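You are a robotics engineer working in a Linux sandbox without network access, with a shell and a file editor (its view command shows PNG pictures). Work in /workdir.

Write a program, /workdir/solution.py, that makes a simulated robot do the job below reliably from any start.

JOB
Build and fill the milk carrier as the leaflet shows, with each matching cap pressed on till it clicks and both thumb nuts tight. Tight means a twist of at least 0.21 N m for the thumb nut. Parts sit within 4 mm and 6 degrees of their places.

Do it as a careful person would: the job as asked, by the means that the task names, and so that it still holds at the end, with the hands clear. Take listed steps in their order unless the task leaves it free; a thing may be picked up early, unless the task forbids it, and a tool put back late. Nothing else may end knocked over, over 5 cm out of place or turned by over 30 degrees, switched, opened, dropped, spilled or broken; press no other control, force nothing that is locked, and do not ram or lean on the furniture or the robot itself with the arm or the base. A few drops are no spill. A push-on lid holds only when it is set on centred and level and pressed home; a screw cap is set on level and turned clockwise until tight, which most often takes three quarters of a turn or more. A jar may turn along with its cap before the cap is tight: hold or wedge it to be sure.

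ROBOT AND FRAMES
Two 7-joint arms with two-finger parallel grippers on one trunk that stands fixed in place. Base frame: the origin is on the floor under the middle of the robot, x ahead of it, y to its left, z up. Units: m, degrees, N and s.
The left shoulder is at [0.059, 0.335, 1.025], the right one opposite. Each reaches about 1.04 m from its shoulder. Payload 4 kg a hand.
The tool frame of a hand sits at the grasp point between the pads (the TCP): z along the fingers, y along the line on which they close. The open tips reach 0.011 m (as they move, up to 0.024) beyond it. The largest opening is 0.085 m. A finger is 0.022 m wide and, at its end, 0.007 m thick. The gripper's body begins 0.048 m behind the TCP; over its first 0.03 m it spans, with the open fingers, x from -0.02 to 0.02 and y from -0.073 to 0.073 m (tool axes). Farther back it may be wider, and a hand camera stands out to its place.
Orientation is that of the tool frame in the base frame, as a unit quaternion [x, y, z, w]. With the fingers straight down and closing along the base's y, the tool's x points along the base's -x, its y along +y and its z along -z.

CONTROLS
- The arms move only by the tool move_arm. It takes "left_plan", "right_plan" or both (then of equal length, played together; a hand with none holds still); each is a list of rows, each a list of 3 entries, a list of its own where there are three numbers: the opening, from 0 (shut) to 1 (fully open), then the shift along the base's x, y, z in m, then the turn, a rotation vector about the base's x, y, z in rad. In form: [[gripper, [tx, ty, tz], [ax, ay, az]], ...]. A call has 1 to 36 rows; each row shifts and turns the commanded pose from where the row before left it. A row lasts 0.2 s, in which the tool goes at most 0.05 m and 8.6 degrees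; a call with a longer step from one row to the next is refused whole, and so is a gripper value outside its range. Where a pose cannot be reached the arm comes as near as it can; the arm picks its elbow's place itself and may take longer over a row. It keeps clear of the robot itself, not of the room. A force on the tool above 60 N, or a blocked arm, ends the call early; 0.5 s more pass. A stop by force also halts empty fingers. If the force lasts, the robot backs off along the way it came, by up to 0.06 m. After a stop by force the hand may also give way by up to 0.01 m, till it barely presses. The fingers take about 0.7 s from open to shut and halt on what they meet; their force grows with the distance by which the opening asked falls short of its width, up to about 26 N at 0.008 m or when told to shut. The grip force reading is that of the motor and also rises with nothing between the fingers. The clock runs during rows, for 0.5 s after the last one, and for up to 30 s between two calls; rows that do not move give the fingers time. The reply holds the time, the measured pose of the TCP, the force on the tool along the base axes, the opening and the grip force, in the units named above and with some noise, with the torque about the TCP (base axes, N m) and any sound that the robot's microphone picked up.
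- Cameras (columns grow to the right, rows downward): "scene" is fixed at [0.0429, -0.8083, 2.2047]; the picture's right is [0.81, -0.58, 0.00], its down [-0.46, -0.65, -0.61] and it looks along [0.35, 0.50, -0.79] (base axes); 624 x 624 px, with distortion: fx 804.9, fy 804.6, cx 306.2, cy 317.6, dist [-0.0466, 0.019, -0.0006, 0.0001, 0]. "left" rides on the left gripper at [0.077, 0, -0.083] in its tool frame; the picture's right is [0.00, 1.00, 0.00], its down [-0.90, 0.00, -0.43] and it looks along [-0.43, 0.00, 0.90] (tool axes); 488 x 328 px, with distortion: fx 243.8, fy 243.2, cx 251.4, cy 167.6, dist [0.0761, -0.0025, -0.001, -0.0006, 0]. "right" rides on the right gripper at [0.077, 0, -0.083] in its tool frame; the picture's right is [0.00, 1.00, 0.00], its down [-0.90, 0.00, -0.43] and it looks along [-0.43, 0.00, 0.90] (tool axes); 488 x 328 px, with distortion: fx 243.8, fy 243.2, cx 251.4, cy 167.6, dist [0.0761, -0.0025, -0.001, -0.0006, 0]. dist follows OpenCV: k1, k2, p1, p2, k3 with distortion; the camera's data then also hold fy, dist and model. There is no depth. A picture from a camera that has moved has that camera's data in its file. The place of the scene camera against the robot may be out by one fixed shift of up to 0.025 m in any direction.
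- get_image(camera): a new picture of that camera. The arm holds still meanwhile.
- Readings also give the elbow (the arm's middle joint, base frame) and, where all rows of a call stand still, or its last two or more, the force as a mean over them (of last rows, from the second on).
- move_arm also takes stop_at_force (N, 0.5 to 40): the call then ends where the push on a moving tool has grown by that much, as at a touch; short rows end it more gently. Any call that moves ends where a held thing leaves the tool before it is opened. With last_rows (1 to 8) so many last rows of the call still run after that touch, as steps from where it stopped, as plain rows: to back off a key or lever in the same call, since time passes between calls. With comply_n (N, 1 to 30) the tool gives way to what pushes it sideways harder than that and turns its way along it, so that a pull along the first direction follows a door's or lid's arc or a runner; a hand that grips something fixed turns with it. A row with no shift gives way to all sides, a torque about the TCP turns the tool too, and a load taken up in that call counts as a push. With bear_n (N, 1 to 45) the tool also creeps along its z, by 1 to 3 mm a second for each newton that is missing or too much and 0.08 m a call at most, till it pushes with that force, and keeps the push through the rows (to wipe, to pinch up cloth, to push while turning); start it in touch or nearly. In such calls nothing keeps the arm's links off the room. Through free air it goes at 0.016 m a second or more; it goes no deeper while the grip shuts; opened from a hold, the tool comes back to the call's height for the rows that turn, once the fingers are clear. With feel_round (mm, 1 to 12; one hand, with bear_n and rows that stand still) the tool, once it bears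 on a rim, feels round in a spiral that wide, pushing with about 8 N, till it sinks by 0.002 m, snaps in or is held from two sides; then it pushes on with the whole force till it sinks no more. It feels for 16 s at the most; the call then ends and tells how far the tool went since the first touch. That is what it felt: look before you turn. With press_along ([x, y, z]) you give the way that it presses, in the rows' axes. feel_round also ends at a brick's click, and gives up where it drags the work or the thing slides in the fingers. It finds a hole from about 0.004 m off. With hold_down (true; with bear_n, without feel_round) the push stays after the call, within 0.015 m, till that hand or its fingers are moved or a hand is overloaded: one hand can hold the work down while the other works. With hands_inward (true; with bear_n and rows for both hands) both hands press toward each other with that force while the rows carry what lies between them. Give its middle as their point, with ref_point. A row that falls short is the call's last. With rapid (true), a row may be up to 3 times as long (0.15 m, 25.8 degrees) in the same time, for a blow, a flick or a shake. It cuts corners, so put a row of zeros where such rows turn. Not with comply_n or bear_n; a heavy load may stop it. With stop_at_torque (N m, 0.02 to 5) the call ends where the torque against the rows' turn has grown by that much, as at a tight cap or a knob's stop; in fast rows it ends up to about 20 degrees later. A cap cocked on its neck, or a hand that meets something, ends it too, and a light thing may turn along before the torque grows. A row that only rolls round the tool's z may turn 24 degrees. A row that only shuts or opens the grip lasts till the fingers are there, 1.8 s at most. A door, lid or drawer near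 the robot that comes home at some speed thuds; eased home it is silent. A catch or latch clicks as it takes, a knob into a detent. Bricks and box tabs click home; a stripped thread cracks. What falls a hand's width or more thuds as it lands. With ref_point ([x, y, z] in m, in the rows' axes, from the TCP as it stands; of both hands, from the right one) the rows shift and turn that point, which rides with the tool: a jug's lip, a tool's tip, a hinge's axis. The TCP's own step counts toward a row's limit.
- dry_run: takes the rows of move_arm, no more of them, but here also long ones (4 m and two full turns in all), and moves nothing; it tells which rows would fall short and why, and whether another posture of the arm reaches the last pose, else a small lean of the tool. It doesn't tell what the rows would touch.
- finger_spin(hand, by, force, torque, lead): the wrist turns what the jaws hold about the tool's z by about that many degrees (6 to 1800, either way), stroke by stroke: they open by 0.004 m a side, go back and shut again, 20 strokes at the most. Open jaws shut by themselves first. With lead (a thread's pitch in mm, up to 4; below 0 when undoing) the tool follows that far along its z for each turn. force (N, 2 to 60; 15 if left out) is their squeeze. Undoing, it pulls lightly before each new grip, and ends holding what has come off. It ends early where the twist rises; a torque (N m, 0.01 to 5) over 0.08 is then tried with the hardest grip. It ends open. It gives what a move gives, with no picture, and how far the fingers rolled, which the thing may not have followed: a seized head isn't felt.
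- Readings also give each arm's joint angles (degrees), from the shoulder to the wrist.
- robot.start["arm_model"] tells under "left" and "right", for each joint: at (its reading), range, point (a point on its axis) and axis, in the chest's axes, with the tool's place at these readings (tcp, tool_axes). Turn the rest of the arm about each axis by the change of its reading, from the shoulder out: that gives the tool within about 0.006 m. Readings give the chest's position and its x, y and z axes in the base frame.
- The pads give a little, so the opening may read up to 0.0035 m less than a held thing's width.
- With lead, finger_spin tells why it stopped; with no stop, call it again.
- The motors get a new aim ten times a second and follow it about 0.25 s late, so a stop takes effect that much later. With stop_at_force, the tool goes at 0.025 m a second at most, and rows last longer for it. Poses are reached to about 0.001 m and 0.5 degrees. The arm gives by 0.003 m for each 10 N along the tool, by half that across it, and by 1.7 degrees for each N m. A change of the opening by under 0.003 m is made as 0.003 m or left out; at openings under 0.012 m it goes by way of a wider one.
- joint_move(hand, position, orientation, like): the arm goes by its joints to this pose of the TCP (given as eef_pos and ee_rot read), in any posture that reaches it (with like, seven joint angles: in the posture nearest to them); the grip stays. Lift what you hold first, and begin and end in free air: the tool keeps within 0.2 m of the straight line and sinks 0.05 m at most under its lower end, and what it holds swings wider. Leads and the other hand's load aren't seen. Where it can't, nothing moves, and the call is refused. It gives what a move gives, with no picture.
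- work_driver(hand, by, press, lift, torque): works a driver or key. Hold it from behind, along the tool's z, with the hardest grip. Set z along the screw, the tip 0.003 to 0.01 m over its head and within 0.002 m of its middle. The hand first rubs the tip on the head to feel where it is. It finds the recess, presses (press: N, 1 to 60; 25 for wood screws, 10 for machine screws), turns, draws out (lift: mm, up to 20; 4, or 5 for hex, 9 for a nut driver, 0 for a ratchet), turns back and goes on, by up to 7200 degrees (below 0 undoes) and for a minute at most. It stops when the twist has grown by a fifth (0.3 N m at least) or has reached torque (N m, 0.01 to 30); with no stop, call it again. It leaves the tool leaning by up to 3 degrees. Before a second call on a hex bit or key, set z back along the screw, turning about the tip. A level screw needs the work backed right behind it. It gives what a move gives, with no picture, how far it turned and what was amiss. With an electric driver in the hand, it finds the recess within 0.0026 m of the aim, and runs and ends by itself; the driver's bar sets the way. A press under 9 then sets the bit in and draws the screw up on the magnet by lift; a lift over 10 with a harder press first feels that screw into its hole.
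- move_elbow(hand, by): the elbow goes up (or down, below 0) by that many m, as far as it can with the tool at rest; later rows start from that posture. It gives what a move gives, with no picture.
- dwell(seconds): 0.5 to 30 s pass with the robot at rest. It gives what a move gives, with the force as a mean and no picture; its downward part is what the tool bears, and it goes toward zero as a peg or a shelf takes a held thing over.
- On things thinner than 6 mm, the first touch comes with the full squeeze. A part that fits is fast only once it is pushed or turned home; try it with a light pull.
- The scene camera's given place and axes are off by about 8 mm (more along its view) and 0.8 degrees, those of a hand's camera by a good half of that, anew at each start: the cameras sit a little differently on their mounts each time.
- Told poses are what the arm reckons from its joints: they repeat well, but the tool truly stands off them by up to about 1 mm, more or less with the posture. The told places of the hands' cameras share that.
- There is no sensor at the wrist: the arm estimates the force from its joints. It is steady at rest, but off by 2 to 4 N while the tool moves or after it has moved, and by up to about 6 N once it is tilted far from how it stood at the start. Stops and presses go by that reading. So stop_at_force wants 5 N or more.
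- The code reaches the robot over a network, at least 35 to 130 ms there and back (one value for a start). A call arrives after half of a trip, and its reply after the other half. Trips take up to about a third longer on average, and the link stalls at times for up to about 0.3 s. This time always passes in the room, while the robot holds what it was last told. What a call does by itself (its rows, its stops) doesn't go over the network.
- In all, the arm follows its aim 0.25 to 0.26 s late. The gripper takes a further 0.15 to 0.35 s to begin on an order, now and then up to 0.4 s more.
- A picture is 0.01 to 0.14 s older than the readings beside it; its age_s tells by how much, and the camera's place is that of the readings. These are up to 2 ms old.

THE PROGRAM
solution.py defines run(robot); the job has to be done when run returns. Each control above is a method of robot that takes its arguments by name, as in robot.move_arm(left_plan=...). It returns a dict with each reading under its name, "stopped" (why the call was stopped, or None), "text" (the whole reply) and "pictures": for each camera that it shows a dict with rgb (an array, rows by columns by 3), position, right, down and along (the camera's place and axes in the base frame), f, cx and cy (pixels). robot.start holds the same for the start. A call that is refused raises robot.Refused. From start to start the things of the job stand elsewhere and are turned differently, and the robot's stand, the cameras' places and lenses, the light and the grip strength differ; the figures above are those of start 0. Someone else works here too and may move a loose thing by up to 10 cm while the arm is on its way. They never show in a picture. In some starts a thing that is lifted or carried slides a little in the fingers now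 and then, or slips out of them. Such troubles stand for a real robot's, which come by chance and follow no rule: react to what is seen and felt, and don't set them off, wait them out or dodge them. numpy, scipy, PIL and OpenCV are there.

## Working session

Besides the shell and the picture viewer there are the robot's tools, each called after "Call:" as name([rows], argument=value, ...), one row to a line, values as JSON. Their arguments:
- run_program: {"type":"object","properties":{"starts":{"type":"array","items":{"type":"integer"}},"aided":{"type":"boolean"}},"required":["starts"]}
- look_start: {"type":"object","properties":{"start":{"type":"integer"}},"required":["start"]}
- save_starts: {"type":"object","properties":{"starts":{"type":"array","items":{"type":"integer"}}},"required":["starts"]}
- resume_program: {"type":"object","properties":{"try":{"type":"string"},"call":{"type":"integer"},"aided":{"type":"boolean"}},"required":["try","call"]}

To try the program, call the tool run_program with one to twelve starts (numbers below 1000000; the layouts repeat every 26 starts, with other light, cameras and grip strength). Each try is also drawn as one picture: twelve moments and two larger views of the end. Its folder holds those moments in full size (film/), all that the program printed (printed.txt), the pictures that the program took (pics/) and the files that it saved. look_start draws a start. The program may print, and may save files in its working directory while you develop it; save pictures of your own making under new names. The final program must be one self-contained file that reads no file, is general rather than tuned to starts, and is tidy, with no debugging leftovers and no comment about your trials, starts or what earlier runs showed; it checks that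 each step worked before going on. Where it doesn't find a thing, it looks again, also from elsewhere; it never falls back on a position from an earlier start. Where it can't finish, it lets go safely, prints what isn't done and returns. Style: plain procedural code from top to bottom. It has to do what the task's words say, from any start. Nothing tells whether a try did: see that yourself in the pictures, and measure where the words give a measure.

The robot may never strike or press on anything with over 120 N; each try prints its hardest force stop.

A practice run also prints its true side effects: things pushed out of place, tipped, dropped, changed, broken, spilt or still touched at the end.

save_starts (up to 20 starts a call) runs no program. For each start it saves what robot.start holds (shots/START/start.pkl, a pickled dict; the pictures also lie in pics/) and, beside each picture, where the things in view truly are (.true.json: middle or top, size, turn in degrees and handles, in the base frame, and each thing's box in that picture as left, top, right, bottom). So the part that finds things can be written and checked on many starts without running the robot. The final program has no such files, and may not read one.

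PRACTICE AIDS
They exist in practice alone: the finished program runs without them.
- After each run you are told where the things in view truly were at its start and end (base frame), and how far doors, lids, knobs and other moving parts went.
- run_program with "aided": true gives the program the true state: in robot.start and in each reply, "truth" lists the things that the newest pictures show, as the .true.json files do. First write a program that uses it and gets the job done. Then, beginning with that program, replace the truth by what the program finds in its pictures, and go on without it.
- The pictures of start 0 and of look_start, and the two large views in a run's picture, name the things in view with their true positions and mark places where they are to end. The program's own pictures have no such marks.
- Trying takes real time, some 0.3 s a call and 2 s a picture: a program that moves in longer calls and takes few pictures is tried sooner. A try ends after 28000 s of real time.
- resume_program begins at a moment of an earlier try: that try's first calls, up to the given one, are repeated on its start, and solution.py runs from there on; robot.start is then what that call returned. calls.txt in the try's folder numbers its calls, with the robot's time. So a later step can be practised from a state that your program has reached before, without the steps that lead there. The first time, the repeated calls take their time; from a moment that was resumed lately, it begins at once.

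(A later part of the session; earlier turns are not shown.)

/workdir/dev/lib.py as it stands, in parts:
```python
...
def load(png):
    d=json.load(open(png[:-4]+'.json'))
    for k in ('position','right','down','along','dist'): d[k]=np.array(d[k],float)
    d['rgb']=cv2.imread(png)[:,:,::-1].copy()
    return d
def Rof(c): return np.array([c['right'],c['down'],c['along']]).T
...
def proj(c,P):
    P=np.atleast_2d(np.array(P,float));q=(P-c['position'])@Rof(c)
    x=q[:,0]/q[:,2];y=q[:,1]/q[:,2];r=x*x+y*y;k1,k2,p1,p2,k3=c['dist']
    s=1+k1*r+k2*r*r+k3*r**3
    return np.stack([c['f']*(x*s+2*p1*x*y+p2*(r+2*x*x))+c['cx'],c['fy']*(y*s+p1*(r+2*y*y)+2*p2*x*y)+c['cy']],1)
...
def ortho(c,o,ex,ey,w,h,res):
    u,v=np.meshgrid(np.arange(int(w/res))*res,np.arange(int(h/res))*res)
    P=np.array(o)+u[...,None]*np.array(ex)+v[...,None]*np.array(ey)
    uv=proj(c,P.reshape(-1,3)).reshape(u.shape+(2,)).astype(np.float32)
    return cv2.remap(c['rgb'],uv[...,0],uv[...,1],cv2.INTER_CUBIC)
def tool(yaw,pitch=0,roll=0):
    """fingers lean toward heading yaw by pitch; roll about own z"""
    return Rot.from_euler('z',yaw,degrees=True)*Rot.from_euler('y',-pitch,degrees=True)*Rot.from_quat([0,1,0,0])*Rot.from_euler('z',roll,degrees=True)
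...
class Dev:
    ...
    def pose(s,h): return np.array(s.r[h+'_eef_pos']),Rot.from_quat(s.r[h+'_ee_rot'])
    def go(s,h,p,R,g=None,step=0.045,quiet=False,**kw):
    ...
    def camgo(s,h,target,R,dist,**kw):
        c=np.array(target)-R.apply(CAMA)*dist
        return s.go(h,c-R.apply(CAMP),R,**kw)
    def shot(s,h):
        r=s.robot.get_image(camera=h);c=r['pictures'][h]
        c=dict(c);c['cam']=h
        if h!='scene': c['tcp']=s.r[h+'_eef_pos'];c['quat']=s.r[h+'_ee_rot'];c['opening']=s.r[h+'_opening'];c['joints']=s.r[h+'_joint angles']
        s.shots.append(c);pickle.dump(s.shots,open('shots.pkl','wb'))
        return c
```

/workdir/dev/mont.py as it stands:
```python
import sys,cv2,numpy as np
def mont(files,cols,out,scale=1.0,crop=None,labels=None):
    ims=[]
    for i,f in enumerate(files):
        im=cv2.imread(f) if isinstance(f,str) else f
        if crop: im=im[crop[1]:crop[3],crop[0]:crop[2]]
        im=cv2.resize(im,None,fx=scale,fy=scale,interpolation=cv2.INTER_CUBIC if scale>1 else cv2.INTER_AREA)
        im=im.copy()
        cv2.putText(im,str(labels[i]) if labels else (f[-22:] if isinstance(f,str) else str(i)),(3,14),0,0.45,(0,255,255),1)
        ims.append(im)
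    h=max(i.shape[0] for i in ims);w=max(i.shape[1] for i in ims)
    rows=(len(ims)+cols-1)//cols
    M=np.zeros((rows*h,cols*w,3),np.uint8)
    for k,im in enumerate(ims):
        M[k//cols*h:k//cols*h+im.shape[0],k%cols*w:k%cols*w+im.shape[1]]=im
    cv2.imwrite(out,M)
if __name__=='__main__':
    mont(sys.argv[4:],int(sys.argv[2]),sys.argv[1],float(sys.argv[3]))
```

View /workdir/dev/m1.png

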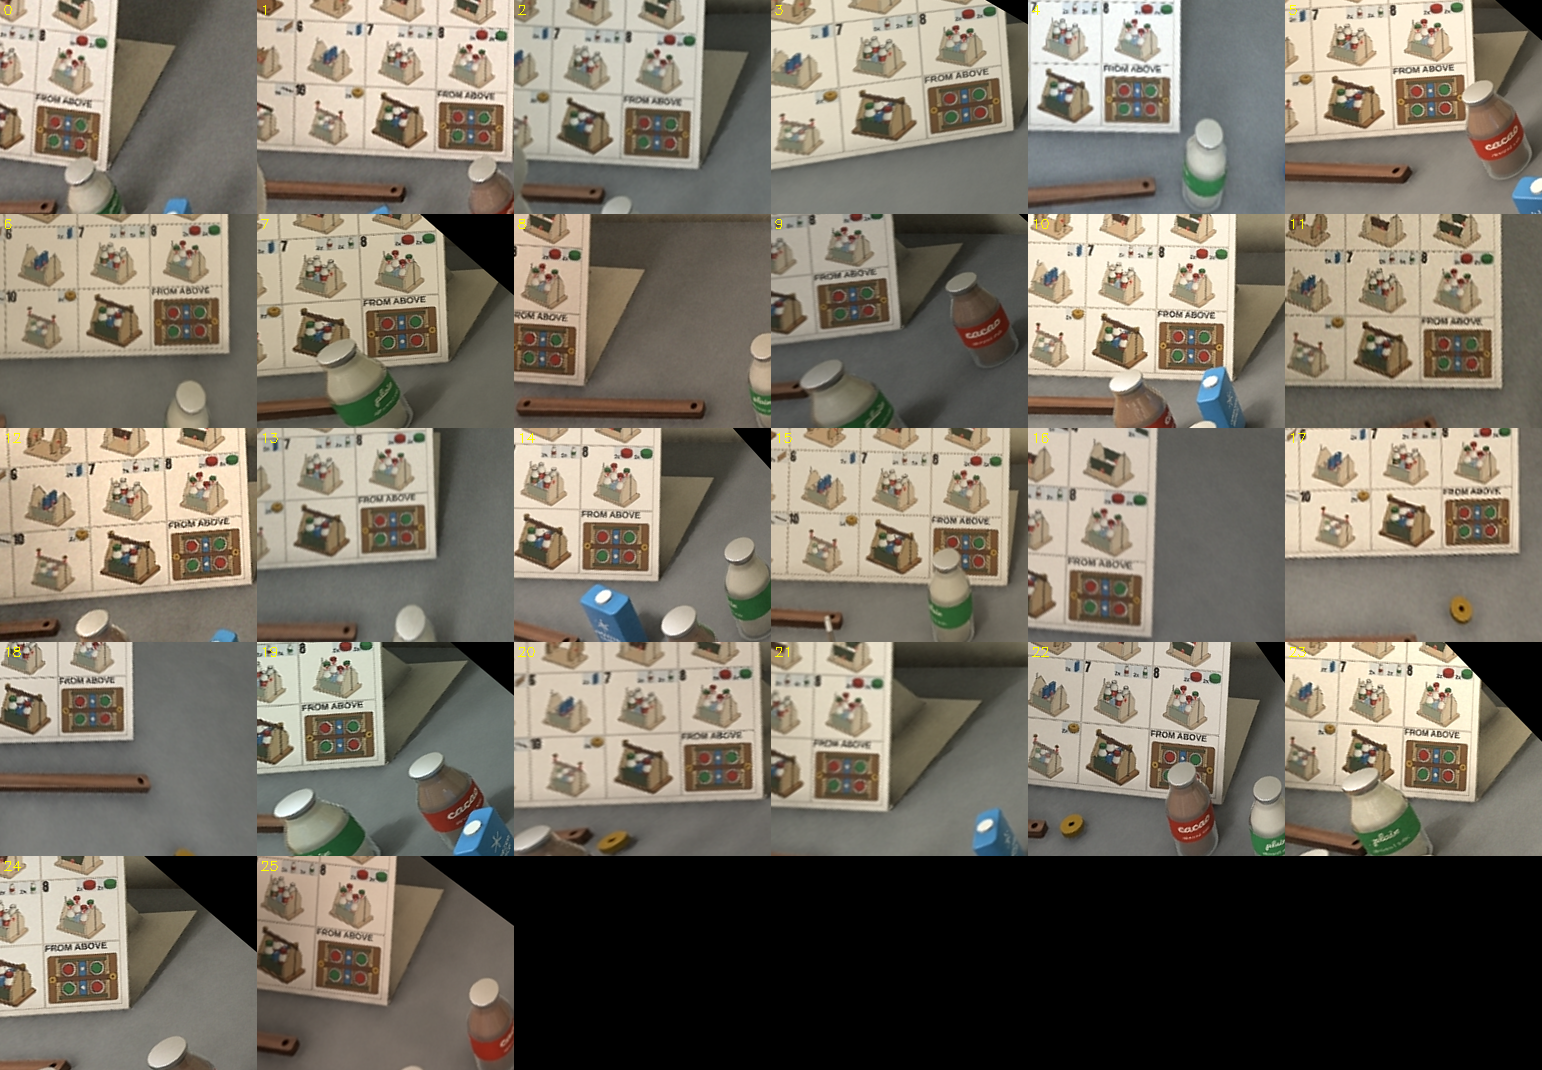

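Call:
run_program(starts=[0])

```text
start 0: the program ran to its end; ended at 47 s after 38 calls; force stops 0; side effects: none; picture: runs/005_start0/film.png
truly, at the start (base frame, m): carrier floor middle [0.697, 0.019, 0.844], turned -92.0 degrees; end board middle [0.756, 0.425, 0.835], turned -91.0 degrees; side board middle [0.753, 0.334, 0.78], turned -1.0 degrees; short divider middle [0.751, 0.228, 0.775], turned -91.0 degrees; freezer block middle [0.607, -0.35, 0.792], turned 117.0 degrees; end board middle [0.754, 0.377, 0.835], turned -91.0 degrees; side board middle [0.752, 0.3, 0.78], turned -1.0 degrees; short divider middle [0.75, 0.196, 0.775], turned -91.0 degrees; freezer block middle [0.765, -0.275, 0.792], turned -89.0 degrees; long divider middle [0.751, 0.264, 0.775], turned -1.0 degrees; handle bar middle [0.826, 0.037, 0.748], turned -89.0 degrees; plain milk bottle middle [0.693, -0.352, 0.81], turned 51.0 degrees; cacao milk bottle middle [0.706, -0.207, 0.81], turned 111.0 degrees; cacao milk bottle middle [0.617, -0.241, 0.81], turned 54.0 degrees; plain milk bottle middle [0.804, -0.158, 0.81], turned -90.0 degrees; thumb nut middle [0.549, -0.106, 0.748], turned -88.0 degrees
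truly, at the end (base frame, m): carrier floor middle [0.697, 0.019, 0.844], turned -92.0 degrees; end board middle [0.756, 0.425, 0.835], turned -91.0 degrees; side board middle [0.753, 0.334, 0.78], turned -1.0 degrees; short divider middle [0.751, 0.228, 0.775], turned -91.0 degrees; freezer block middle [0.607, -0.35, 0.792], turned 117.0 degrees; end board middle [0.754, 0.377, 0.835], turned -91.0 degrees; side board middle [0.752, 0.3, 0.78], turned -1.0 degrees; short divider middle [0.75, 0.196, 0.775], turned -91.0 degrees; freezer block middle [0.765, -0.275, 0.792], turned -89.0 degrees; long divider middle [0.751, 0.264, 0.775], turned -1.0 degrees; handle bar middle [0.826, 0.037, 0.748], turned -89.0 degrees; plain milk bottle middle [0.693, -0.352, 0.81], turned 51.0 degrees; cacao milk bottle middle [0.706, -0.207, 0.81], turned 111.0 degrees; cacao milk bottle middle [0.617, -0.241, 0.81], turned 54.0 degrees; plain milk bottle middle [0.804, -0.158, 0.81], turned -90.0 degrees; thumb nut middle [0.549, -0.106, 0.748], turned -88.0 degrees
    0.9819] err [0.2 0.5 0.4] 0.2 None 11.1 j [-12.3, 34.2, -7.6, 77.0, 1.6, 43.6, 6.1]
left [0.7162 0.36   0.9819] err [-0.9 -0.3 -0.3] 0.1 None 12.1 j [-6.9, 33.5, -5.9, 78.4, 3.1, 42.8, 0.9]
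left [0.7162 0.31   0.9619] err [ 0.2  0.2 -0.2] 0.1 None 13.4 j [-0.2, 34.5, -3.7, 80.1, 5.0, 39.9, -5.5]
left [0.7163 0.26   0.8719] err [ 0.4  0.7 -0.5] 0.1 None 14.7 j [7.5, 41.3, 0.1, 86.0, 6.9, 27.5, -12.9]
left [0.7163 0.21   0.8619] err [0.3 0.4 0.6] 0.1 None 15.8 j [14.7, 42.9, 3.3, 84.5, 7.3, 27.9, -18.6]
left [0.7162 0.21   1.0219] err [-0.2 -0.5  0. ] 0.1 None 17.3 j [13.7, 33.3, 1.5, 70.6, 5.8, 51.3, -15.2]
left [0.6662 0.12   1.0119] err [0.  0.2 0.3] 0.1 None 18.6 j [25.2, 31.0, 2.2, 76.5, 11.8, 49.5, -29.4]
left [0.6673 0.0288 1.0119] err [ 0.2 -0.3 -0.3] 0.2 None 20.7 j [26.8, 35.6, -4.0, 68.6, 10.7, 51.7, -19.4]
left [0.55 0.3  1.1 ] err [ 0.5 -0.2 -0.5] 0.2 None 23.6 j [5.2, 6.8, 0.7, 95.0, 2.4, 52.6, -5.5]
left [0.5437 0.4    0.9592] err [ 1.  -1.4 15.2] 1.6 stopped in row 5 (left hand): the arm was blocked (upper arm on something outside); the commanded pose is now the measured one 28.6 j [-62.7, 31.1, -61.9, 142.2, -16.3, -40.3, 39.8]
left [0.6003 0.4    0.8767] err [-47.8   1.8  86.6] 2.3 stopped in row 2 (left hand): the arm was blocked (upper arm on something outside); the commanded pose is now the measured one 29.6 j [-59.0, 34.2, -58.7, 142.1, -16.0, -44.5, 40.9]
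left [0.6059 0.3    0.8385] err [-48.9  98.4 122.1] 2.6 stopped in row 2 (left hand): the arm was blocked; the commanded pose is now the measured one 30.6 j [-57.3, 34.9, -57.8, 142.0, -16.2, -45.7, 41.2]
left [0.6059 0.22   0.8385] err [-0.4  1.7 -1.1] 0.4 None 32.5 j [-12.6, 62.7, -47.9, 133.6, -29.6, -81.8, 37.6]
left [0.5 0.4 1.1] err [  41.3  -72.  -102.5] 14.2 stopped in row 6 (left hand): the arm was blocked (upper arm on something outside); the commanded pose is now the measured one 34.9 j [-61.6, 33.5, -88.7, 123.4, -96.5, -42.3, 103.9]
right [ 0.5  -0.3   1.12] err [-0.7 -0.6 -0.3] 0.4 None 38.7 j [-31.2, 27.3, -60.3, 70.5, 23.3, 94.7, 66.2]
right [ 0.5  -0.2   1.12] err [ 0.7 -0.2 -0.4] 0.6 None 41.3 j [-33.7, 5.7, -53.0, 94.8, 4.4, 56.5, -0.2]
right [0.6682 0.0084 1.0119] err [ 0.   0.4 -0.2] 0.4 None 43.6 j [13.5, 42.8, -38.3, 63.7, 39.0, 58.9, -32.1]
right [0.6636 0.1504 1.0376] err [-0.2 -0.6  0.9] 0.3 None 45.8 j [0.0, 52.2, -60.2, 76.7, 46.1, 20.8, -1.4]
right [0.6665 0.2254 0.98  ] err [-0.7  0.1 -1.1] 0.2 None 47.3 j [14.4, 54.6, -37.5, 78.8, 46.6, -6.5, -10.6]
```

```bash
cd /workdir; python3 - <<'E'
import sys; sys.path.insert(0,'dev')
from lib import *
from mont import mont
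S=pickle.load(open('runs/005_start0/shots.pkl','rb'))
ims=[s['rgb'][:,:,::-1] for s in S]
mont([ims[i] for i in (0,1,2,3,4,5,6,11)],2,'dev/m1.png',1.6,labels=(0,1,2,3,4,5,6,11))
mont([ims[i] for i in (8,12,13,14)],2,'dev/m2.png',1.6,labels=(8,12,13,14))
E
```

```text
(no output)
```

View /workdir/dev/m1.png

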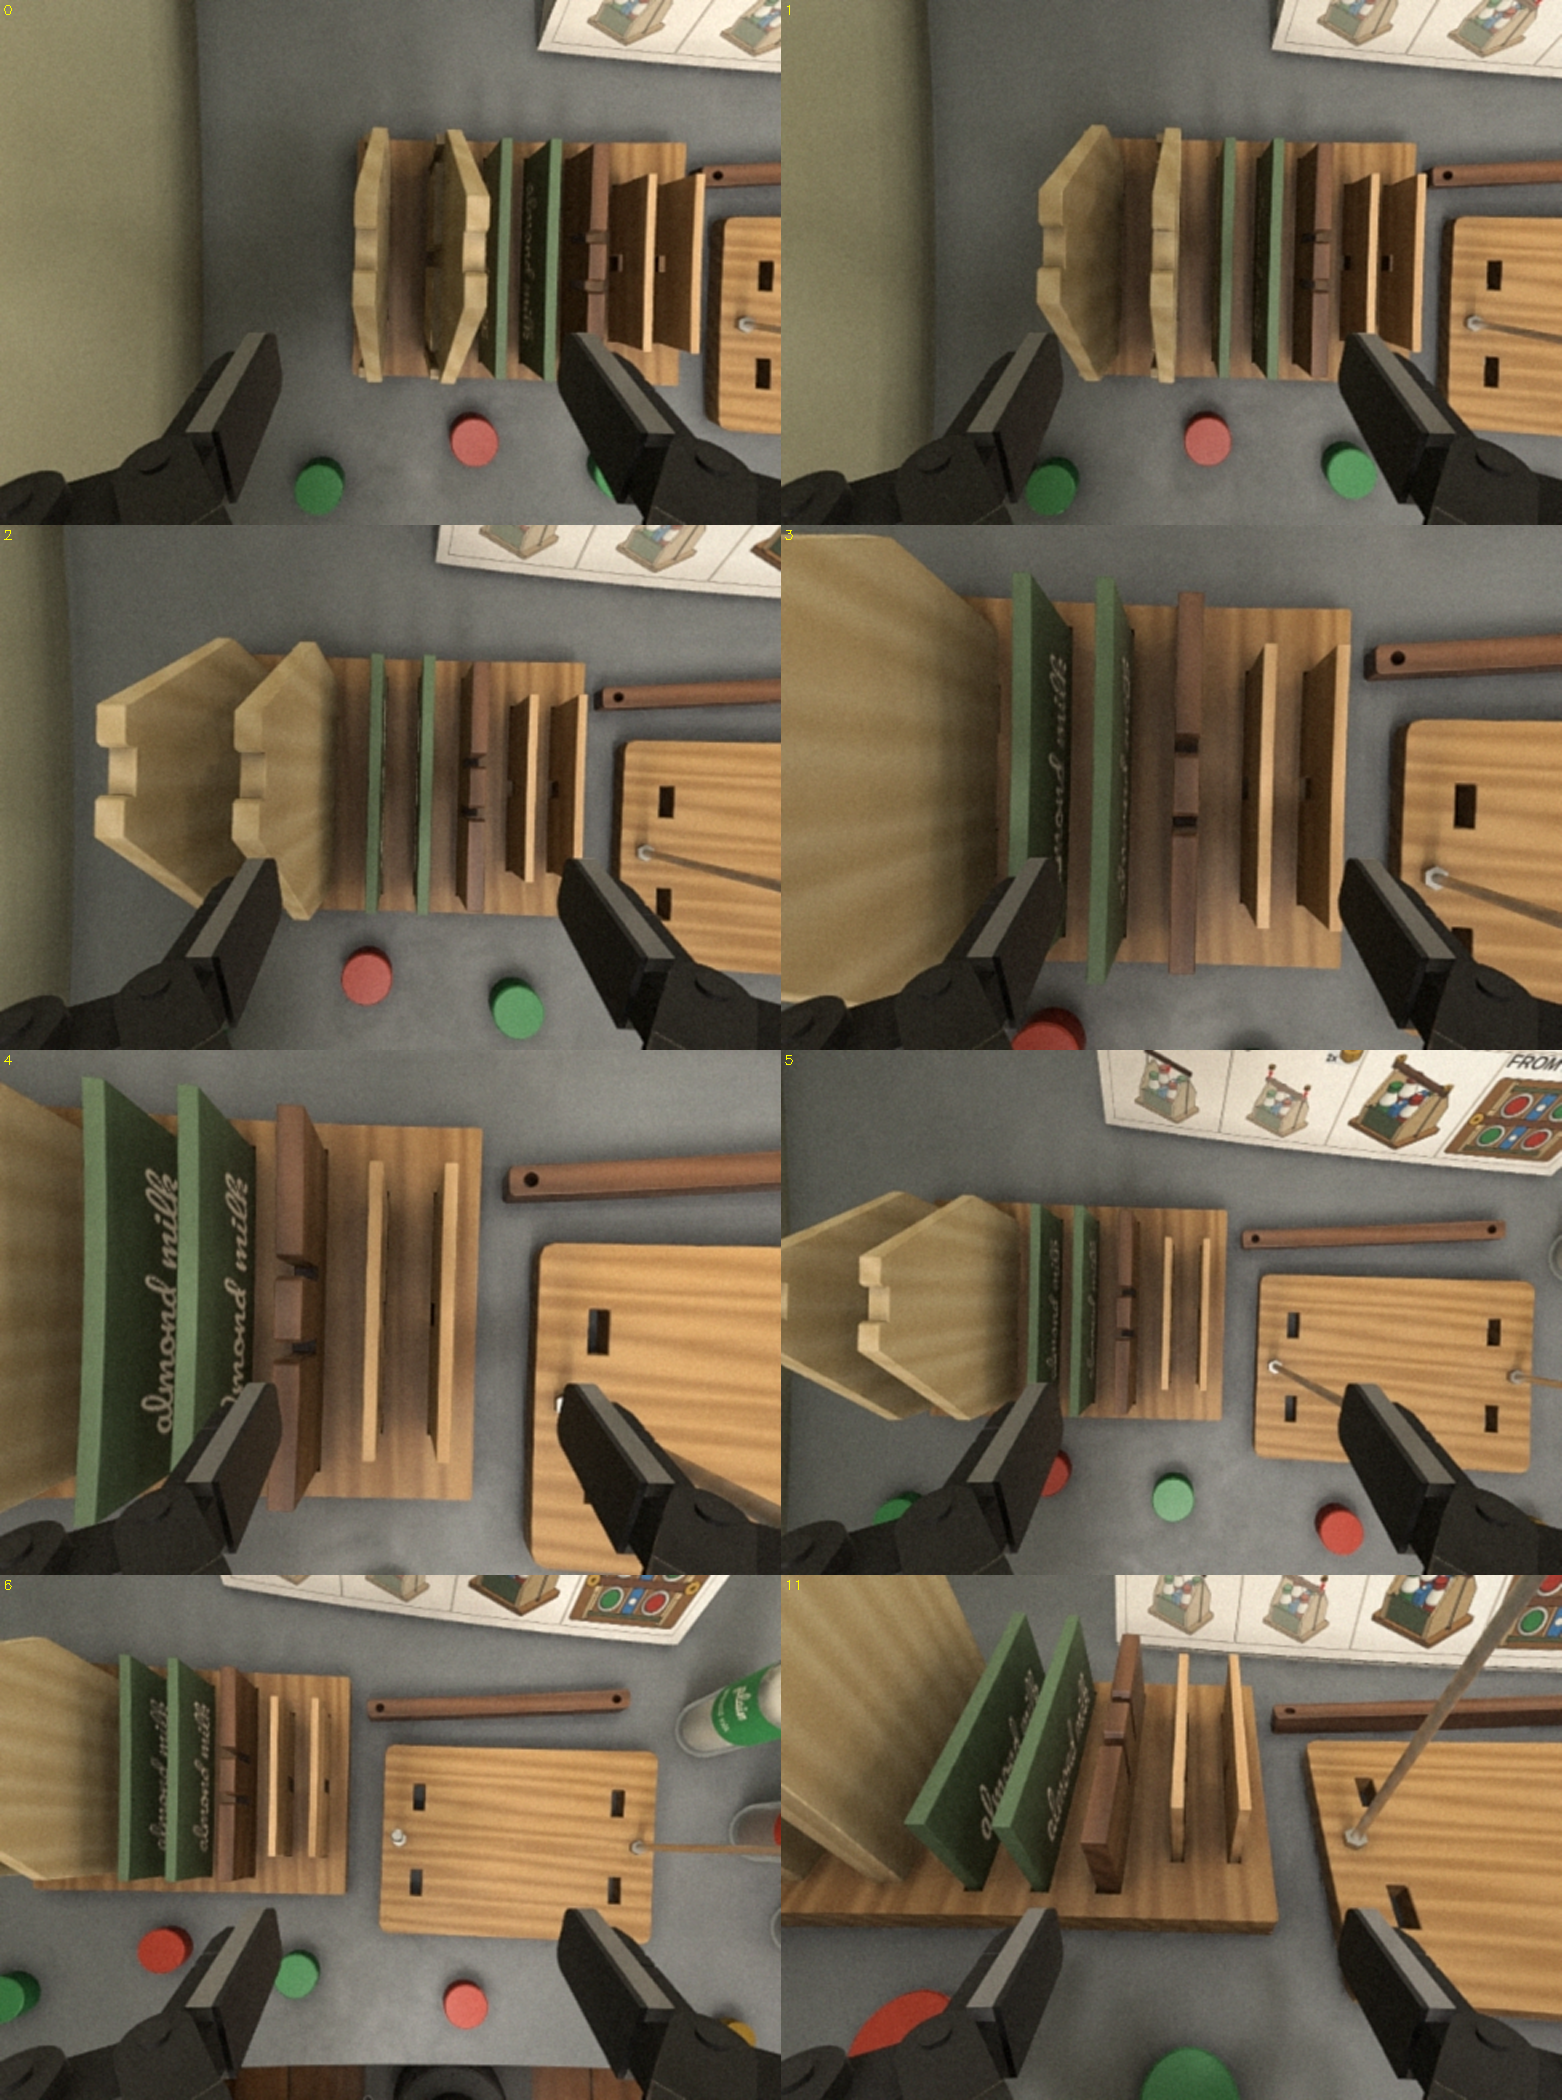

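View /workdir/dev/m2.png

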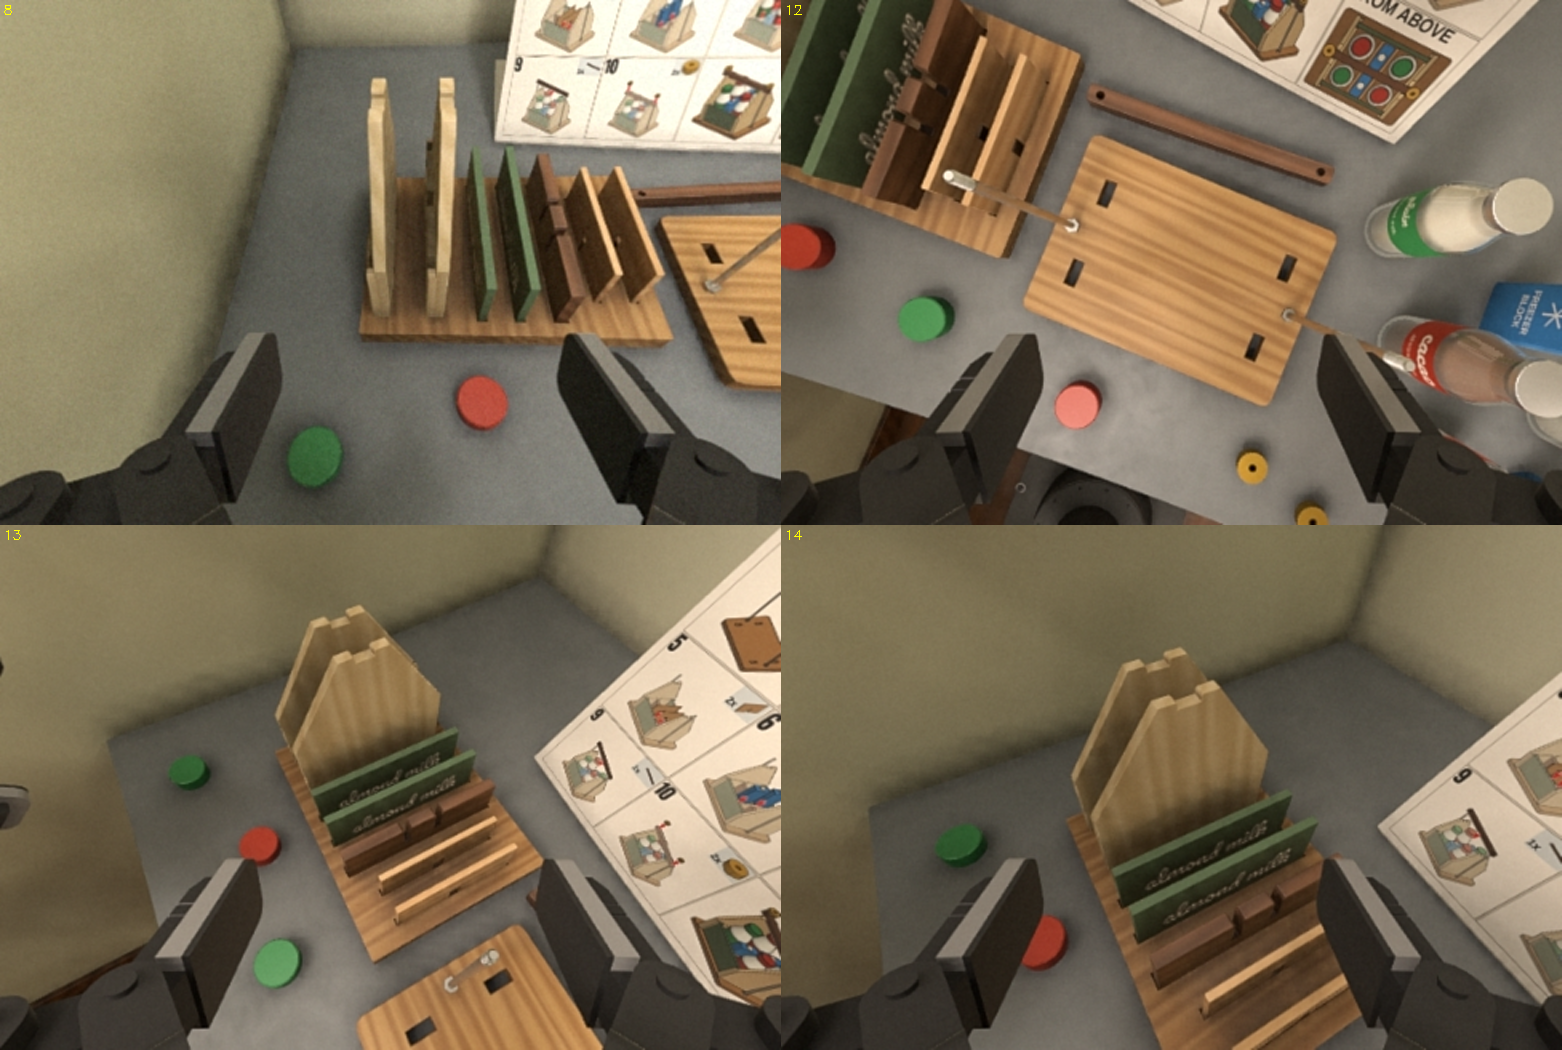

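```bash
cd /workdir
python3 - <<'E'
import json
for s in range(26):
    T=json.load(open(f'shots/{s}/pics/000_scene.true.json'))['things']
    import numpy as np
    ld=[t for t in T if t['name']=='long divider'][0];a=np.radians(ld['yaw']);R=np.array([[np.cos(a),np.sin(a)],[-np.sin(a),np.cos(a)]])
    print(s,[(t['name'][:2],(R@(np.array(t['centre'][:2])-ld['centre'][:2])*1000).round().astype(int).tolist(),int(t['yaw']-ld['yaw'])) for t in T if 'board' in t['name'] or 'short' in t['name']]) if s%3==0 else None
E
cat > solution.py <<'E'
import sys; sys.path.insert(0,'/workdir/dev')
from lib import *
def run(robot):
    D=Dev(robot)
    def still(h,n=2):
        D.r=robot.move_arm(**{h+'_plan':[[D.g[h],[0,0,0],[0,0,0]]]*n})
    D.go('right',[0.4,-0.45,1.1],tool(0))
    D.go('left',[0.55,0.2,1.05],tool(0))
    F=[0.697,0.019,0.75]
    D.shot('left')
    for g in (0.75,0.5,0.25,0.0,1.0):
        D.g['left']=g;still('left',6);print(D.r['left_opening'],D.r['left_grasp_force']);D.shot('left')
    for yaw,p,roll,d in [(-10,0,0,0.36),(-20,20,-45,0.36),(-20,25,-90,0.36),(-20,25,-135,0.36),(-20,25,-180,0.36),(-20,25,-225,0.36),(-20,25,-270,0.36),(-20,45,-180,0.39),(-20,35,-180,0.45),(-60,35,-180,0.39),(10,45,-180,0.39)]:
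        D.camgo('left',F,tool(yaw,p,roll),d);p0=D.pose('left')[0];still('left');print((D.pose('left')[0]-p0)*1000);D.shot('left')
    D.go('left',[0.55,0.35,1.1],tool(0,25,-180))
    D.go('right',[0.5,-0.2,1.08],tool(0))
    for yaw,p,roll,d in [(10,0,0,0.36),(20,20,45,0.36),(20,25,90,0.36),(20,25,135,0.36),(20,25,180,0.36),(20,25,225,0.36),(20,25,270,0.36),(20,45,180,0.39),(20,35,180,0.45),(60,35,180,0.39)]:
        D.camgo('right',F,tool(yaw,p,roll),d,quiet=True);still('right');D.shot('right')
    D.shot('scene')
E
```

```text
0 [('en', [2, 161], -90), ('si', [1, 70], 0), ('sh', [1, -36], -90), ('en', [1, 113], -90), ('si', [0, 36], 0), ('sh', [0, -68], -90)]
3 [('en', [0, 160], -90), ('si', [1, 70], 0), ('sh', [1, -37], -90), ('en', [0, 112], -90), ('si', [1, 36], 0), ('sh', [1, -68], -90)]
6 [('en', [2, 161], -90), ('si', [1, 70], 0), ('sh', [0, -36], -90), ('en', [1, 113], -90), ('si', [1, 36], 0), ('sh', [0, -68], -90)]
9 [('en', [0, 161], -90), ('si', [0, 70], 0), ('sh', [0, -36], -90), ('en', [0, 113], -90), ('si', [0, 36], 0), ('sh', [0, -68], -90)]
12 [('en', [1, 161], -90), ('si', [1, 69], 0), ('sh', [0, -36], -90), ('en', [0, 113], -90), ('si', [0, 35], 0), ('sh', [0, -69], -90)]
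15 [('en', [1, 161], -90), ('si', [1, 70], 0), ('sh', [0, -36], -90), ('en', [1, 113], -90), ('si', [0, 36], 0), ('sh', [-1, -68], -90)]
18 [('en', [-1, 162], -90), ('si', [0, 71], 0), ('sh', [0, -35], -90), ('en', [0, 113], -90), ('si', [0, 36], 0), ('sh', [1, -68], -90)]
21 [('en', [-1, 160], -90), ('si', [0, 70], 0), ('sh', [-1, -36], -90), ('en', [-1, 113], -90), ('si', [0, 36], 0), ('sh', [-1, -68], -90)]
24 [('en', [0, 161], -90), ('si', [0, 70], 0), ('sh', [0, -36], -90), ('en', [0, 113], -90), ('si', [0, 36], 0), ('sh', [0, -68], -90)]
```

Call:
run_program(starts=[0])

```text
start 0: the program ran to its end; ended at 87 s after 79 calls; force stops 0; side effects: none; picture: runs/006_start0/film.png
truly, at the start (base frame, m): carrier floor middle [0.697, 0.019, 0.844], turned -92.0 degrees; end board middle [0.756, 0.425, 0.835], turned -91.0 degrees; side board middle [0.753, 0.334, 0.78], turned -1.0 degrees; short divider middle [0.751, 0.228, 0.775], turned -91.0 degrees; freezer block middle [0.607, -0.35, 0.792], turned 117.0 degrees; end board middle [0.754, 0.377, 0.835], turned -91.0 degrees; side board middle [0.752, 0.3, 0.78], turned -1.0 degrees; short divider middle [0.75, 0.196, 0.775], turned -91.0 degrees; freezer block middle [0.765, -0.275, 0.792], turned -89.0 degrees; long divider middle [0.751, 0.264, 0.775], turned -1.0 degrees; handle bar middle [0.826, 0.037, 0.748], turned -89.0 degrees; plain milk bottle middle [0.693, -0.352, 0.81], turned 51.0 degrees; cacao milk bottle middle [0.706, -0.207, 0.81], turned 111.0 degrees; cacao milk bottle middle [0.617, -0.241, 0.81], turned 54.0 degrees; plain milk bottle middle [0.804, -0.158, 0.81], turned -90.0 degrees; thumb nut middle [0.549, -0.106, 0.748], turned -88.0 degrees
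truly, at the end (base frame, m): carrier floor middle [0.697, 0.019, 0.844], turned -92.0 degrees; end board middle [0.756, 0.425, 0.835], turned -91.0 degrees; side board middle [0.753, 0.334, 0.78], turned -1.0 degrees; short divider middle [0.751, 0.228, 0.775], turned -91.0 degrees; freezer block middle [0.607, -0.35, 0.792], turned 117.0 degrees; end board middle [0.754, 0.377, 0.835], turned -91.0 degrees; side board middle [0.752, 0.3, 0.78], turned -1.0 degrees; short divider middle [0.75, 0.196, 0.775], turned -91.0 degrees; freezer block middle [0.765, -0.275, 0.792], turned -89.0 degrees; long divider middle [0.751, 0.264, 0.775], turned -1.0 degrees; handle bar middle [0.826, 0.037, 0.748], turned -89.0 degrees; plain milk bottle middle [0.693, -0.352, 0.81], turned 51.0 degrees; cacao milk bottle middle [0.706, -0.207, 0.81], turned 111.0 degrees; cacao milk bottle middle [0.617, -0.241, 0.81], turned 54.0 degrees; plain milk bottle middle [0.804, -0.158, 0.81], turned -90.0 degrees; thumb nut middle [0.549, -0.106, 0.748], turned -88.0 degrees
right [ 0.4  -0.45  1.1 ] err [-0.5 -0.2  0.2] 0.4 None 1.4 j [-74.7, 37.9, -101.1, 88.2, 37.3, 97.9, 157.0]
left [0.55 0.2  1.05] err [-0.2  0.   0. ] 0.3 None 2.4 j [-9.3, 34.3, -45.8, 68.1, 23.6, 86.7, 147.6]
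0.0644 0.0
0.0424 0.0
0.0211 0.1
0.0 19.9
0.0853 0.0
left [0.6199 0.0326 0.9918] err [ 0.   0.  -0.3] 0.5 None 16.7 j [16.7, 54.2, -40.8, 38.5, 32.4, 94.6, 148.9]
[-0.3 -0.4  0. ]
left [0.5515 0.013  0.9582] err [ 0.   0.9 -0.6] 0.5 None 19.4 j [16.1, 32.2, -30.3, 88.2, 30.7, 47.3, 97.0]
[ 0.1 -0.4  0.2]
left [ 0.5742 -0.0196  0.9691] err [0.7 0.6 0.2] 0.6 None 22.4 j [26.8, 32.1, -17.4, 84.3, 25.3, 44.0, 55.0]
[0.  0.2 0.4]
left [ 0.6292 -0.0152  0.9925] err [-0.  -0.3 -0.8] 0.5 None 25.3 j [29.8, 35.0, -7.6, 73.6, 15.0, 48.0, 21.9]
[-0.3 -0.3  0.4]
left [0.6677 0.0297 1.0022] err [ 0.6  0.4 -0.2] 0.7 None 28.2 j [27.7, 35.6, 0.6, 69.9, 3.0, 49.7, -9.0]
[0.  0.  0.3]
left [0.6671 0.0888 0.9925] err [ 0.6 -0.1  0.1] 0.3 None 31.1 j [27.8, 32.6, 10.1, 77.5, -7.4, 45.4, -41.7]
[-0.4 -0.4  0.1]
left [0.6278 0.1275 0.9691] err [-0.6  0.4  1.3] 0.4 None 34.0 j [32.3, 28.0, 19.9, 91.0, -17.7, 38.6, -75.1]
[ 0.3  0.1 -0.5]
left [0.579  0.0619 1.0046] err [ 0.1  0.1 -0.2] 0.4 None 38.2 j [45.3, 17.8, 17.4, 112.9, 24.0, 6.1, -33.4]
[ 0.4 -0.2 -0.2]
left [0.6131 0.0495 1.0817] err [ 0.  -0.  -0.2] 0.2 None 40.7 j [28.6, 19.8, -1.1, 86.0, 8.8, 40.0, -14.6]
[ 0.2 -0.2  0.6]
left [0.6573 0.0878 1.0225] err [-1.1 -0.6 -1. ] 0.3 None 44.3 j [-11.8, 37.1, -39.1, 77.6, -1.3, 45.5, 44.7]
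[0.3 0.9 0.3]
left [ 0.5733 -0.0028  1.0046] err [ 0.7 -0.4  1.4] 0.5 None 49.0 j [87.3, 40.2, 61.0, 94.0, -0.1, 32.3, -53.3]
[ 0.   0.1 -0.2]
left [0.55 0.35 1.1 ] err [ 0.1 -0.6 -0.3] 0.4 None 52.5 j [40.2, 8.5, 51.3, 95.5, -13.1, 55.0, 14.9]
right [ 0.5  -0.2   1.08] err [ 0.6 -1.6  0.4] 0.4 None 55.3 j [-21.9, 38.7, -77.2, 73.2, 37.6, 95.6, 132.5]
```

```bash
cd /workdir; cat > dev/fit.py <<'E'
from lib import *
def corrected(c,x):
    R=Rof(c);d=dict(c);d['position']=c['position']+R@x[:3];Rn=R@Rot.from_rotvec(x[3:]).as_matrix()
    d['right'],d['down'],d['along']=Rn.T;return d
def sample(edges,n):
    P=[];T=[]
    for (a,b),k in zip(edges,n):
        a=np.array(a,float);b=np.array(b,float);s=(np.arange(k)+.5)/k
        P.append(a+s[:,None]*(b-a));T.append(np.tile((b-a)/np.linalg.norm(b-a),(k,1)))
    return np.vstack(P),np.vstack(T)
def measure(c,P,T,reach,mask=None):
    if 'img' not in c: c['img']=c['rgb'].astype(np.float32)
    uv=proj(c,P);t=proj(c,P+T*1e-3)-uv;t/=np.linalg.norm(t,axis=1)[:,None]+1e-9;n=np.c_[-t[:,1],t[:,0]]
    s=np.arange(-reach-1,reach+1.01,0.25)
    prof=0
    for k in (-1.5,-.5,.5,1.5):
        q=(uv[:,None]+n[:,None]*s[None,:,None]+t[:,None]*k).astype(np.float32)
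        prof=prof+cv2.remap(c['img'],q[...,0],q[...,1],cv2.INTER_CUBIC)/4
    g=np.linalg.norm(prof[:,6:]-prof[:,:-6],axis=2);ss=s[3:-3]
    i=np.clip(np.argmax(g*np.exp(-0.5*(ss/reach)**2),1),1,len(ss)-2);r=np.arange(len(i))
    for _ in range(4):
        i=np.clip(i+(g[r,i+1]>g[r,i])-((g[r,i-1]>g[r,i])&(g[r,i+1]<=g[r,i])),1,len(ss)-2)
    a,b,d=g[r,i-1],g[r,i],g[r,i+1];off=ss[i]+0.25*0.5*(a-d)/np.minimum(a-2*b+d,-1e-6)
    h,w=c['rgb'].shape[:2]
    ok=(b>12)&(b>=a)&(b>=d)&(uv[:,0]>5)&(uv[:,0]<w-6)&(uv[:,1]>5)&(uv[:,1]<h-6)
    if mask is not None: ok&=~mask[np.clip(uv[:,1].astype(int),0,h-1),np.clip(uv[:,0].astype(int),0,w-1)]
    return uv+n*off[:,None],n,ok
def rect(cx,cy,hx,hy,z,m=0.0):
    return [((cx-hx+m,cy-hy,z),(cx+hx-m,cy-hy,z)),((cx-hx+m,cy+hy,z),(cx+hx-m,cy+hy,z)),((cx-hx,cy-hy+m,z),(cx-hx,cy+hy-m,z)),((cx+hx,cy-hy+m,z),(cx+hx,cy+hy-m,z))]
def fingermask():
    m=np.zeros((328,488),np.uint8)
    cv2.fillPoly(m,[np.array([(0,300),(70,270),(140,200),(182,200),(184,250),(150,328),(0,328)]),np.array([(488,300),(440,270),(375,200),(325,200),(325,250),(370,328),(488,328)])],1)
    return m>0
def place(P,x,y,yaw):
    c,s=np.cos(yaw),np.sin(yaw);return P@np.array([[c,s,0],[-s,c,0],[0,0,1]])+[x,y,0]
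E
python3 - <<'E'
import sys; sys.path.insert(0,'dev')
from fit import *
from mont import mont
S=pickle.load(open('runs/006_start0/shots.pkl','rb'))
ims=[ortho(S[i],[0.697+0.11,0.019+0.14,0.754],[0,-1,0],[-1,0,0],0.28,0.22,0.0005)[:,:,::-1] for i in (10,21)]
mont(ims+[s['rgb'][:,:,::-1] for s in S[2:6]],2,'dev/m1.png')
E
```

```text
(no output)
```

View /workdir/dev/m1.png

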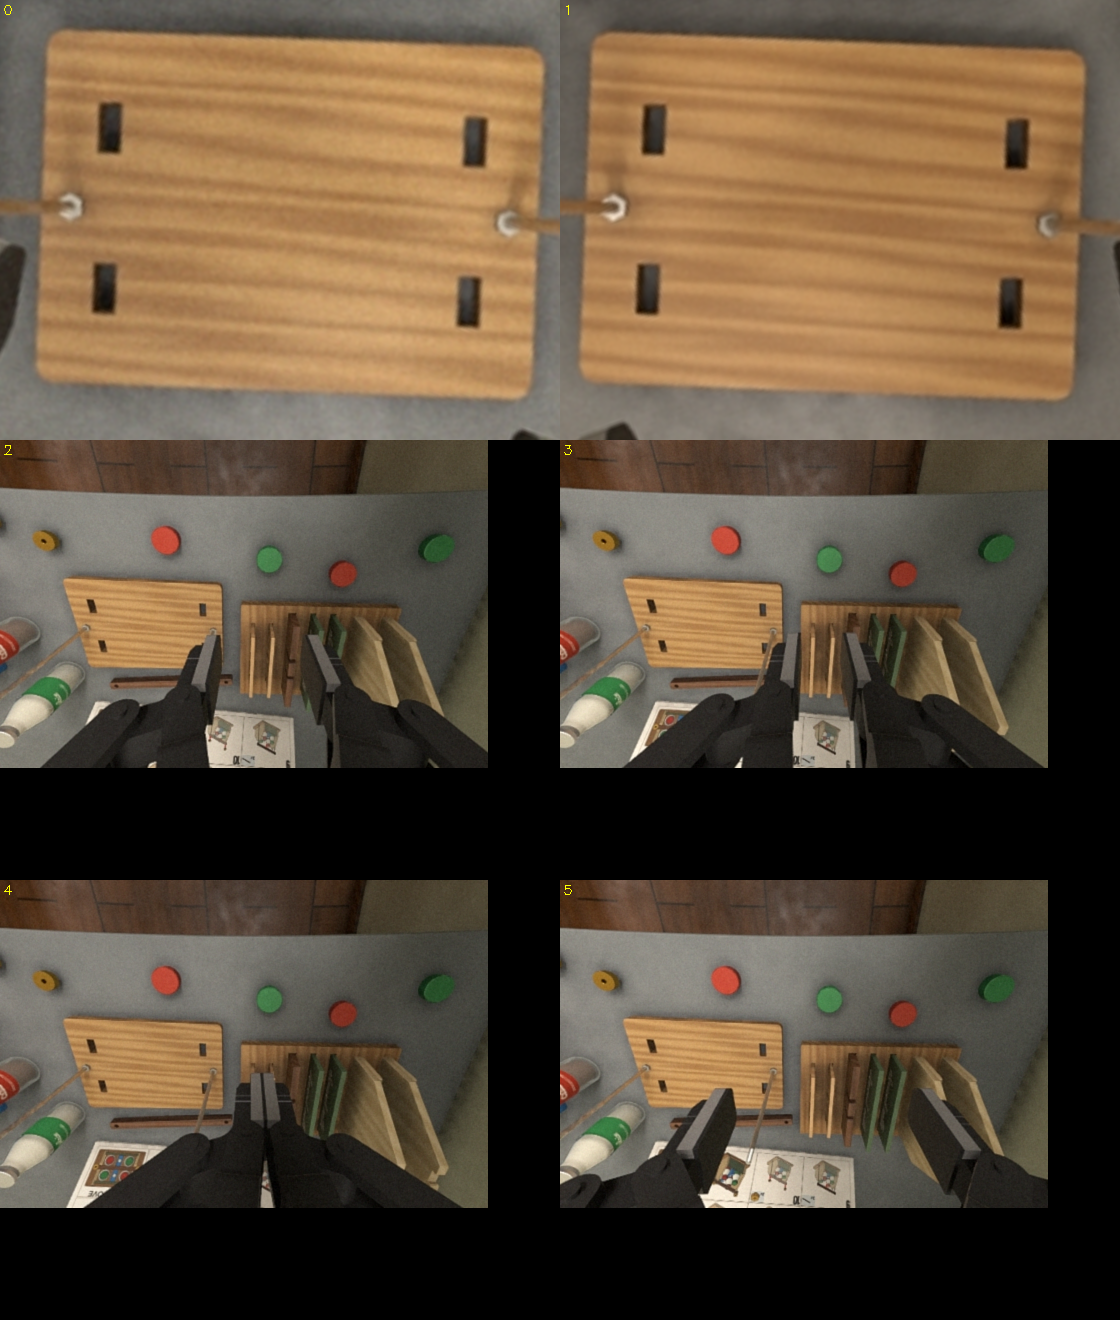

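```bash
cd /workdir; cat > dev/t1.py <<'E'
import sys; sys.path.insert(0,'dev')
from fit import *
S=[s for s in pickle.load(open('runs/006_start0/shots.pkl','rb'))[6:] if s['cam']!='scene']
M=fingermask()
names='x y yaw z hx hy mx my mhx mhy'.split()
def model(p):
    x,y,yaw,z,hx,hy,mx,my,mhx,mhy=p[:10]
    E=rect(0,0,hx,hy,z,0.012);n=[30,30,22,22]
    for a in(-1,1):
        for b in(-1,1): E+=rect(a*mx,b*my,mhx,mhy,z,0.002);n+=[6,6,3,3]
    P,T=sample(E,n);return place(P,x,y,yaw),place(T,0,0,yaw)
def cam(p,c): return corrected(c,p[10:16] if c['cam']=='left' else p[16:22])
p=np.r_[0.697,0.019,np.radians(-2),0.754,0.088,0.124,0.04,0.091,0.0125,0.006,np.zeros(12)]
for it,reach in enumerate([7,5,3,2,2,1.5]):
    P,T=model(p);obs=[]
    for c in S:
        cc=cam(p,c);q,n,ok=measure(cc,P,T,reach,M)
        obs.append((q,n,ok))
    def res(p,split=False):
        P,T=model(p);o=[((proj(cam(p,c),P)-q)*n).sum(1)[ok] for c,(q,n,ok) in zip(S,obs)]
        if split: return o
        return np.concatenate(o+[(p[4:10]-[0.088,0.124,0.04,0.091,0.0125,0.006])*(1e4 if it<2 else 0)])
    r=least_squares(res,p,loss='cauchy',f_scale=reach/5,x_scale=1e-3);p=r.x
print(dict(zip(names,np.round(p[:10],5).tolist())));print(p[10:16]*1000,p[16:22]*1000)
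print([round(float(np.median(abs(o))),2) for o in res(p,1)])
print(np.sqrt(np.diag(np.linalg.inv(r.jac.T@r.jac)))*0.3*1000)
pickle.dump({'left':p[10:16],'right':p[16:22]},open('dev/cal0.pkl','wb'))
for c,(q,n,ok) in zip(S,obs):
    def r1(d):
        pp=p.copy();pp[:4]+=d;P,T=model(pp);return ((proj(cam(p,c),P)-q)*n).sum(1)[ok]
    d=least_squares(r1,np.zeros(4),loss='cauchy',f_scale=.3,x_scale=1e-3).x
    print(c['cam'],np.round(d*1000,2),c['joints'])
E
python3 dev/t1.py
```

```text
{'x': 0.69743, 'y': 0.01968, 'yaw': -0.03295, 'z': 0.75734, 'hx': 0.0882, 'hy': 0.12429, 'mx': 0.04015, 'my': 0.09138, 'mhx': 0.0125, 'mhy': 0.0056}
[-5.6477  2.0524 -3.929  -5.3575  4.4853 -3.7152] [ 1.4554  3.4477 -5.7769  1.6052  2.7083 -6.5084]
[0.31, 0.16, 0.15, 0.12, 0.1, 0.11, 0.29, 0.11, 0.09, 0.26, 0.24, 0.34, 0.35, 0.41, 0.2, 0.08, 0.14, 0.15, 0.17, 0.07, 0.09]
[0.0401 0.0222 1.2213 0.0819 0.1595 0.2211 0.08   0.1629 0.0422 0.0225 0.2143 0.2263 0.6756 0.5712 0.5408 1.22   0.2575 0.2478 0.69   0.6066 0.6229 1.2098]
left [ 0.73 -0.33 -0.41 -0.1 ] [16.5, 54.1, -40.9, 39.0, 32.4, 94.2, 148.8]
left [ 0.   -0.21  0.34  0.24] [16.0, 32.3, -30.5, 88.0, 30.6, 47.5, 97.4]
left [ 0.33 -0.11 -0.02  0.03] [26.8, 32.0, -17.5, 84.4, 25.4, 43.9, 55.1]
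left [ 0.06 -0.24 -0.74  0.23] [29.9, 34.9, -7.6, 73.7, 15.1, 47.9, 22.0]
left [ 0.02 -0.19 -0.85 -0.04] [27.7, 35.6, 0.6, 69.9, 3.0, 49.7, -8.9]
left [ 0.19 -0.12 -0.69 -0.01] [27.9, 32.6, 10.1, 77.4, -7.3, 45.5, -41.6]
left [ 0.47 -0.01 -1.13  0.6 ] [32.3, 28.1, 19.9, 90.9, -17.6, 38.7, -75.0]
left [ 0.22 -0.09 -0.41  0.11] [45.1, 17.9, 17.3, 112.8, 23.8, 6.2, -33.4]
left [ 0.3  -0.04 -0.69 -0.45] [28.7, 19.7, -1.0, 86.1, 8.8, 39.7, -14.6]
left [ 0.77  0.24 -0.11 -0.06] [-11.9, 37.1, -39.1, 77.5, -1.3, 45.6, 44.8]
left [-0.16 -0.42 -1.47 -0.32] [87.3, 40.2, 60.9, 93.9, 0.0, 32.4, -53.2]
right [-0.07  0.65 -0.68  0.08] [19.0, 61.3, -61.9, 30.5, 52.2, 101.5, 143.4]
right [-0.71  0.67  1.    0.29] [16.4, 37.6, -39.1, 82.3, 39.6, 53.8, 89.3]
right [-0.52  0.76 -0.12  0.12] [26.0, 36.2, -26.2, 79.5, 34.9, 48.4, 45.9]
right [-0.33  0.31  0.63  0.08] [28.2, 39.1, -17.4, 67.4, 24.2, 52.9, 14.4]
right [-0.16  0.01  0.61 -0.11] [26.6, 38.8, -8.8, 64.9, 13.2, 52.7, -18.1]
right [-0.47  0.06 -0.    0.13] [26.0, 34.6, 0.7, 73.3, 2.6, 47.3, -51.9]
right [-0.67  0.14 -0.42  0.07] [31.1, 29.4, 11.6, 87.7, -7.5, 38.7, -87.5]
right [-1.07  0.12  0.8   0.11] [47.2, 20.1, 14.2, 108.8, 37.2, 10.3, -50.1]
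right [-0.19  0.07  0.55  0.01] [30.6, 22.3, -4.1, 82.5, 14.1, 41.4, -21.5]
right [ 0.19 -0.14  0.49  0.04] [-10.7, 40.5, -46.8, 75.4, 9.9, 45.3, 33.8]
```

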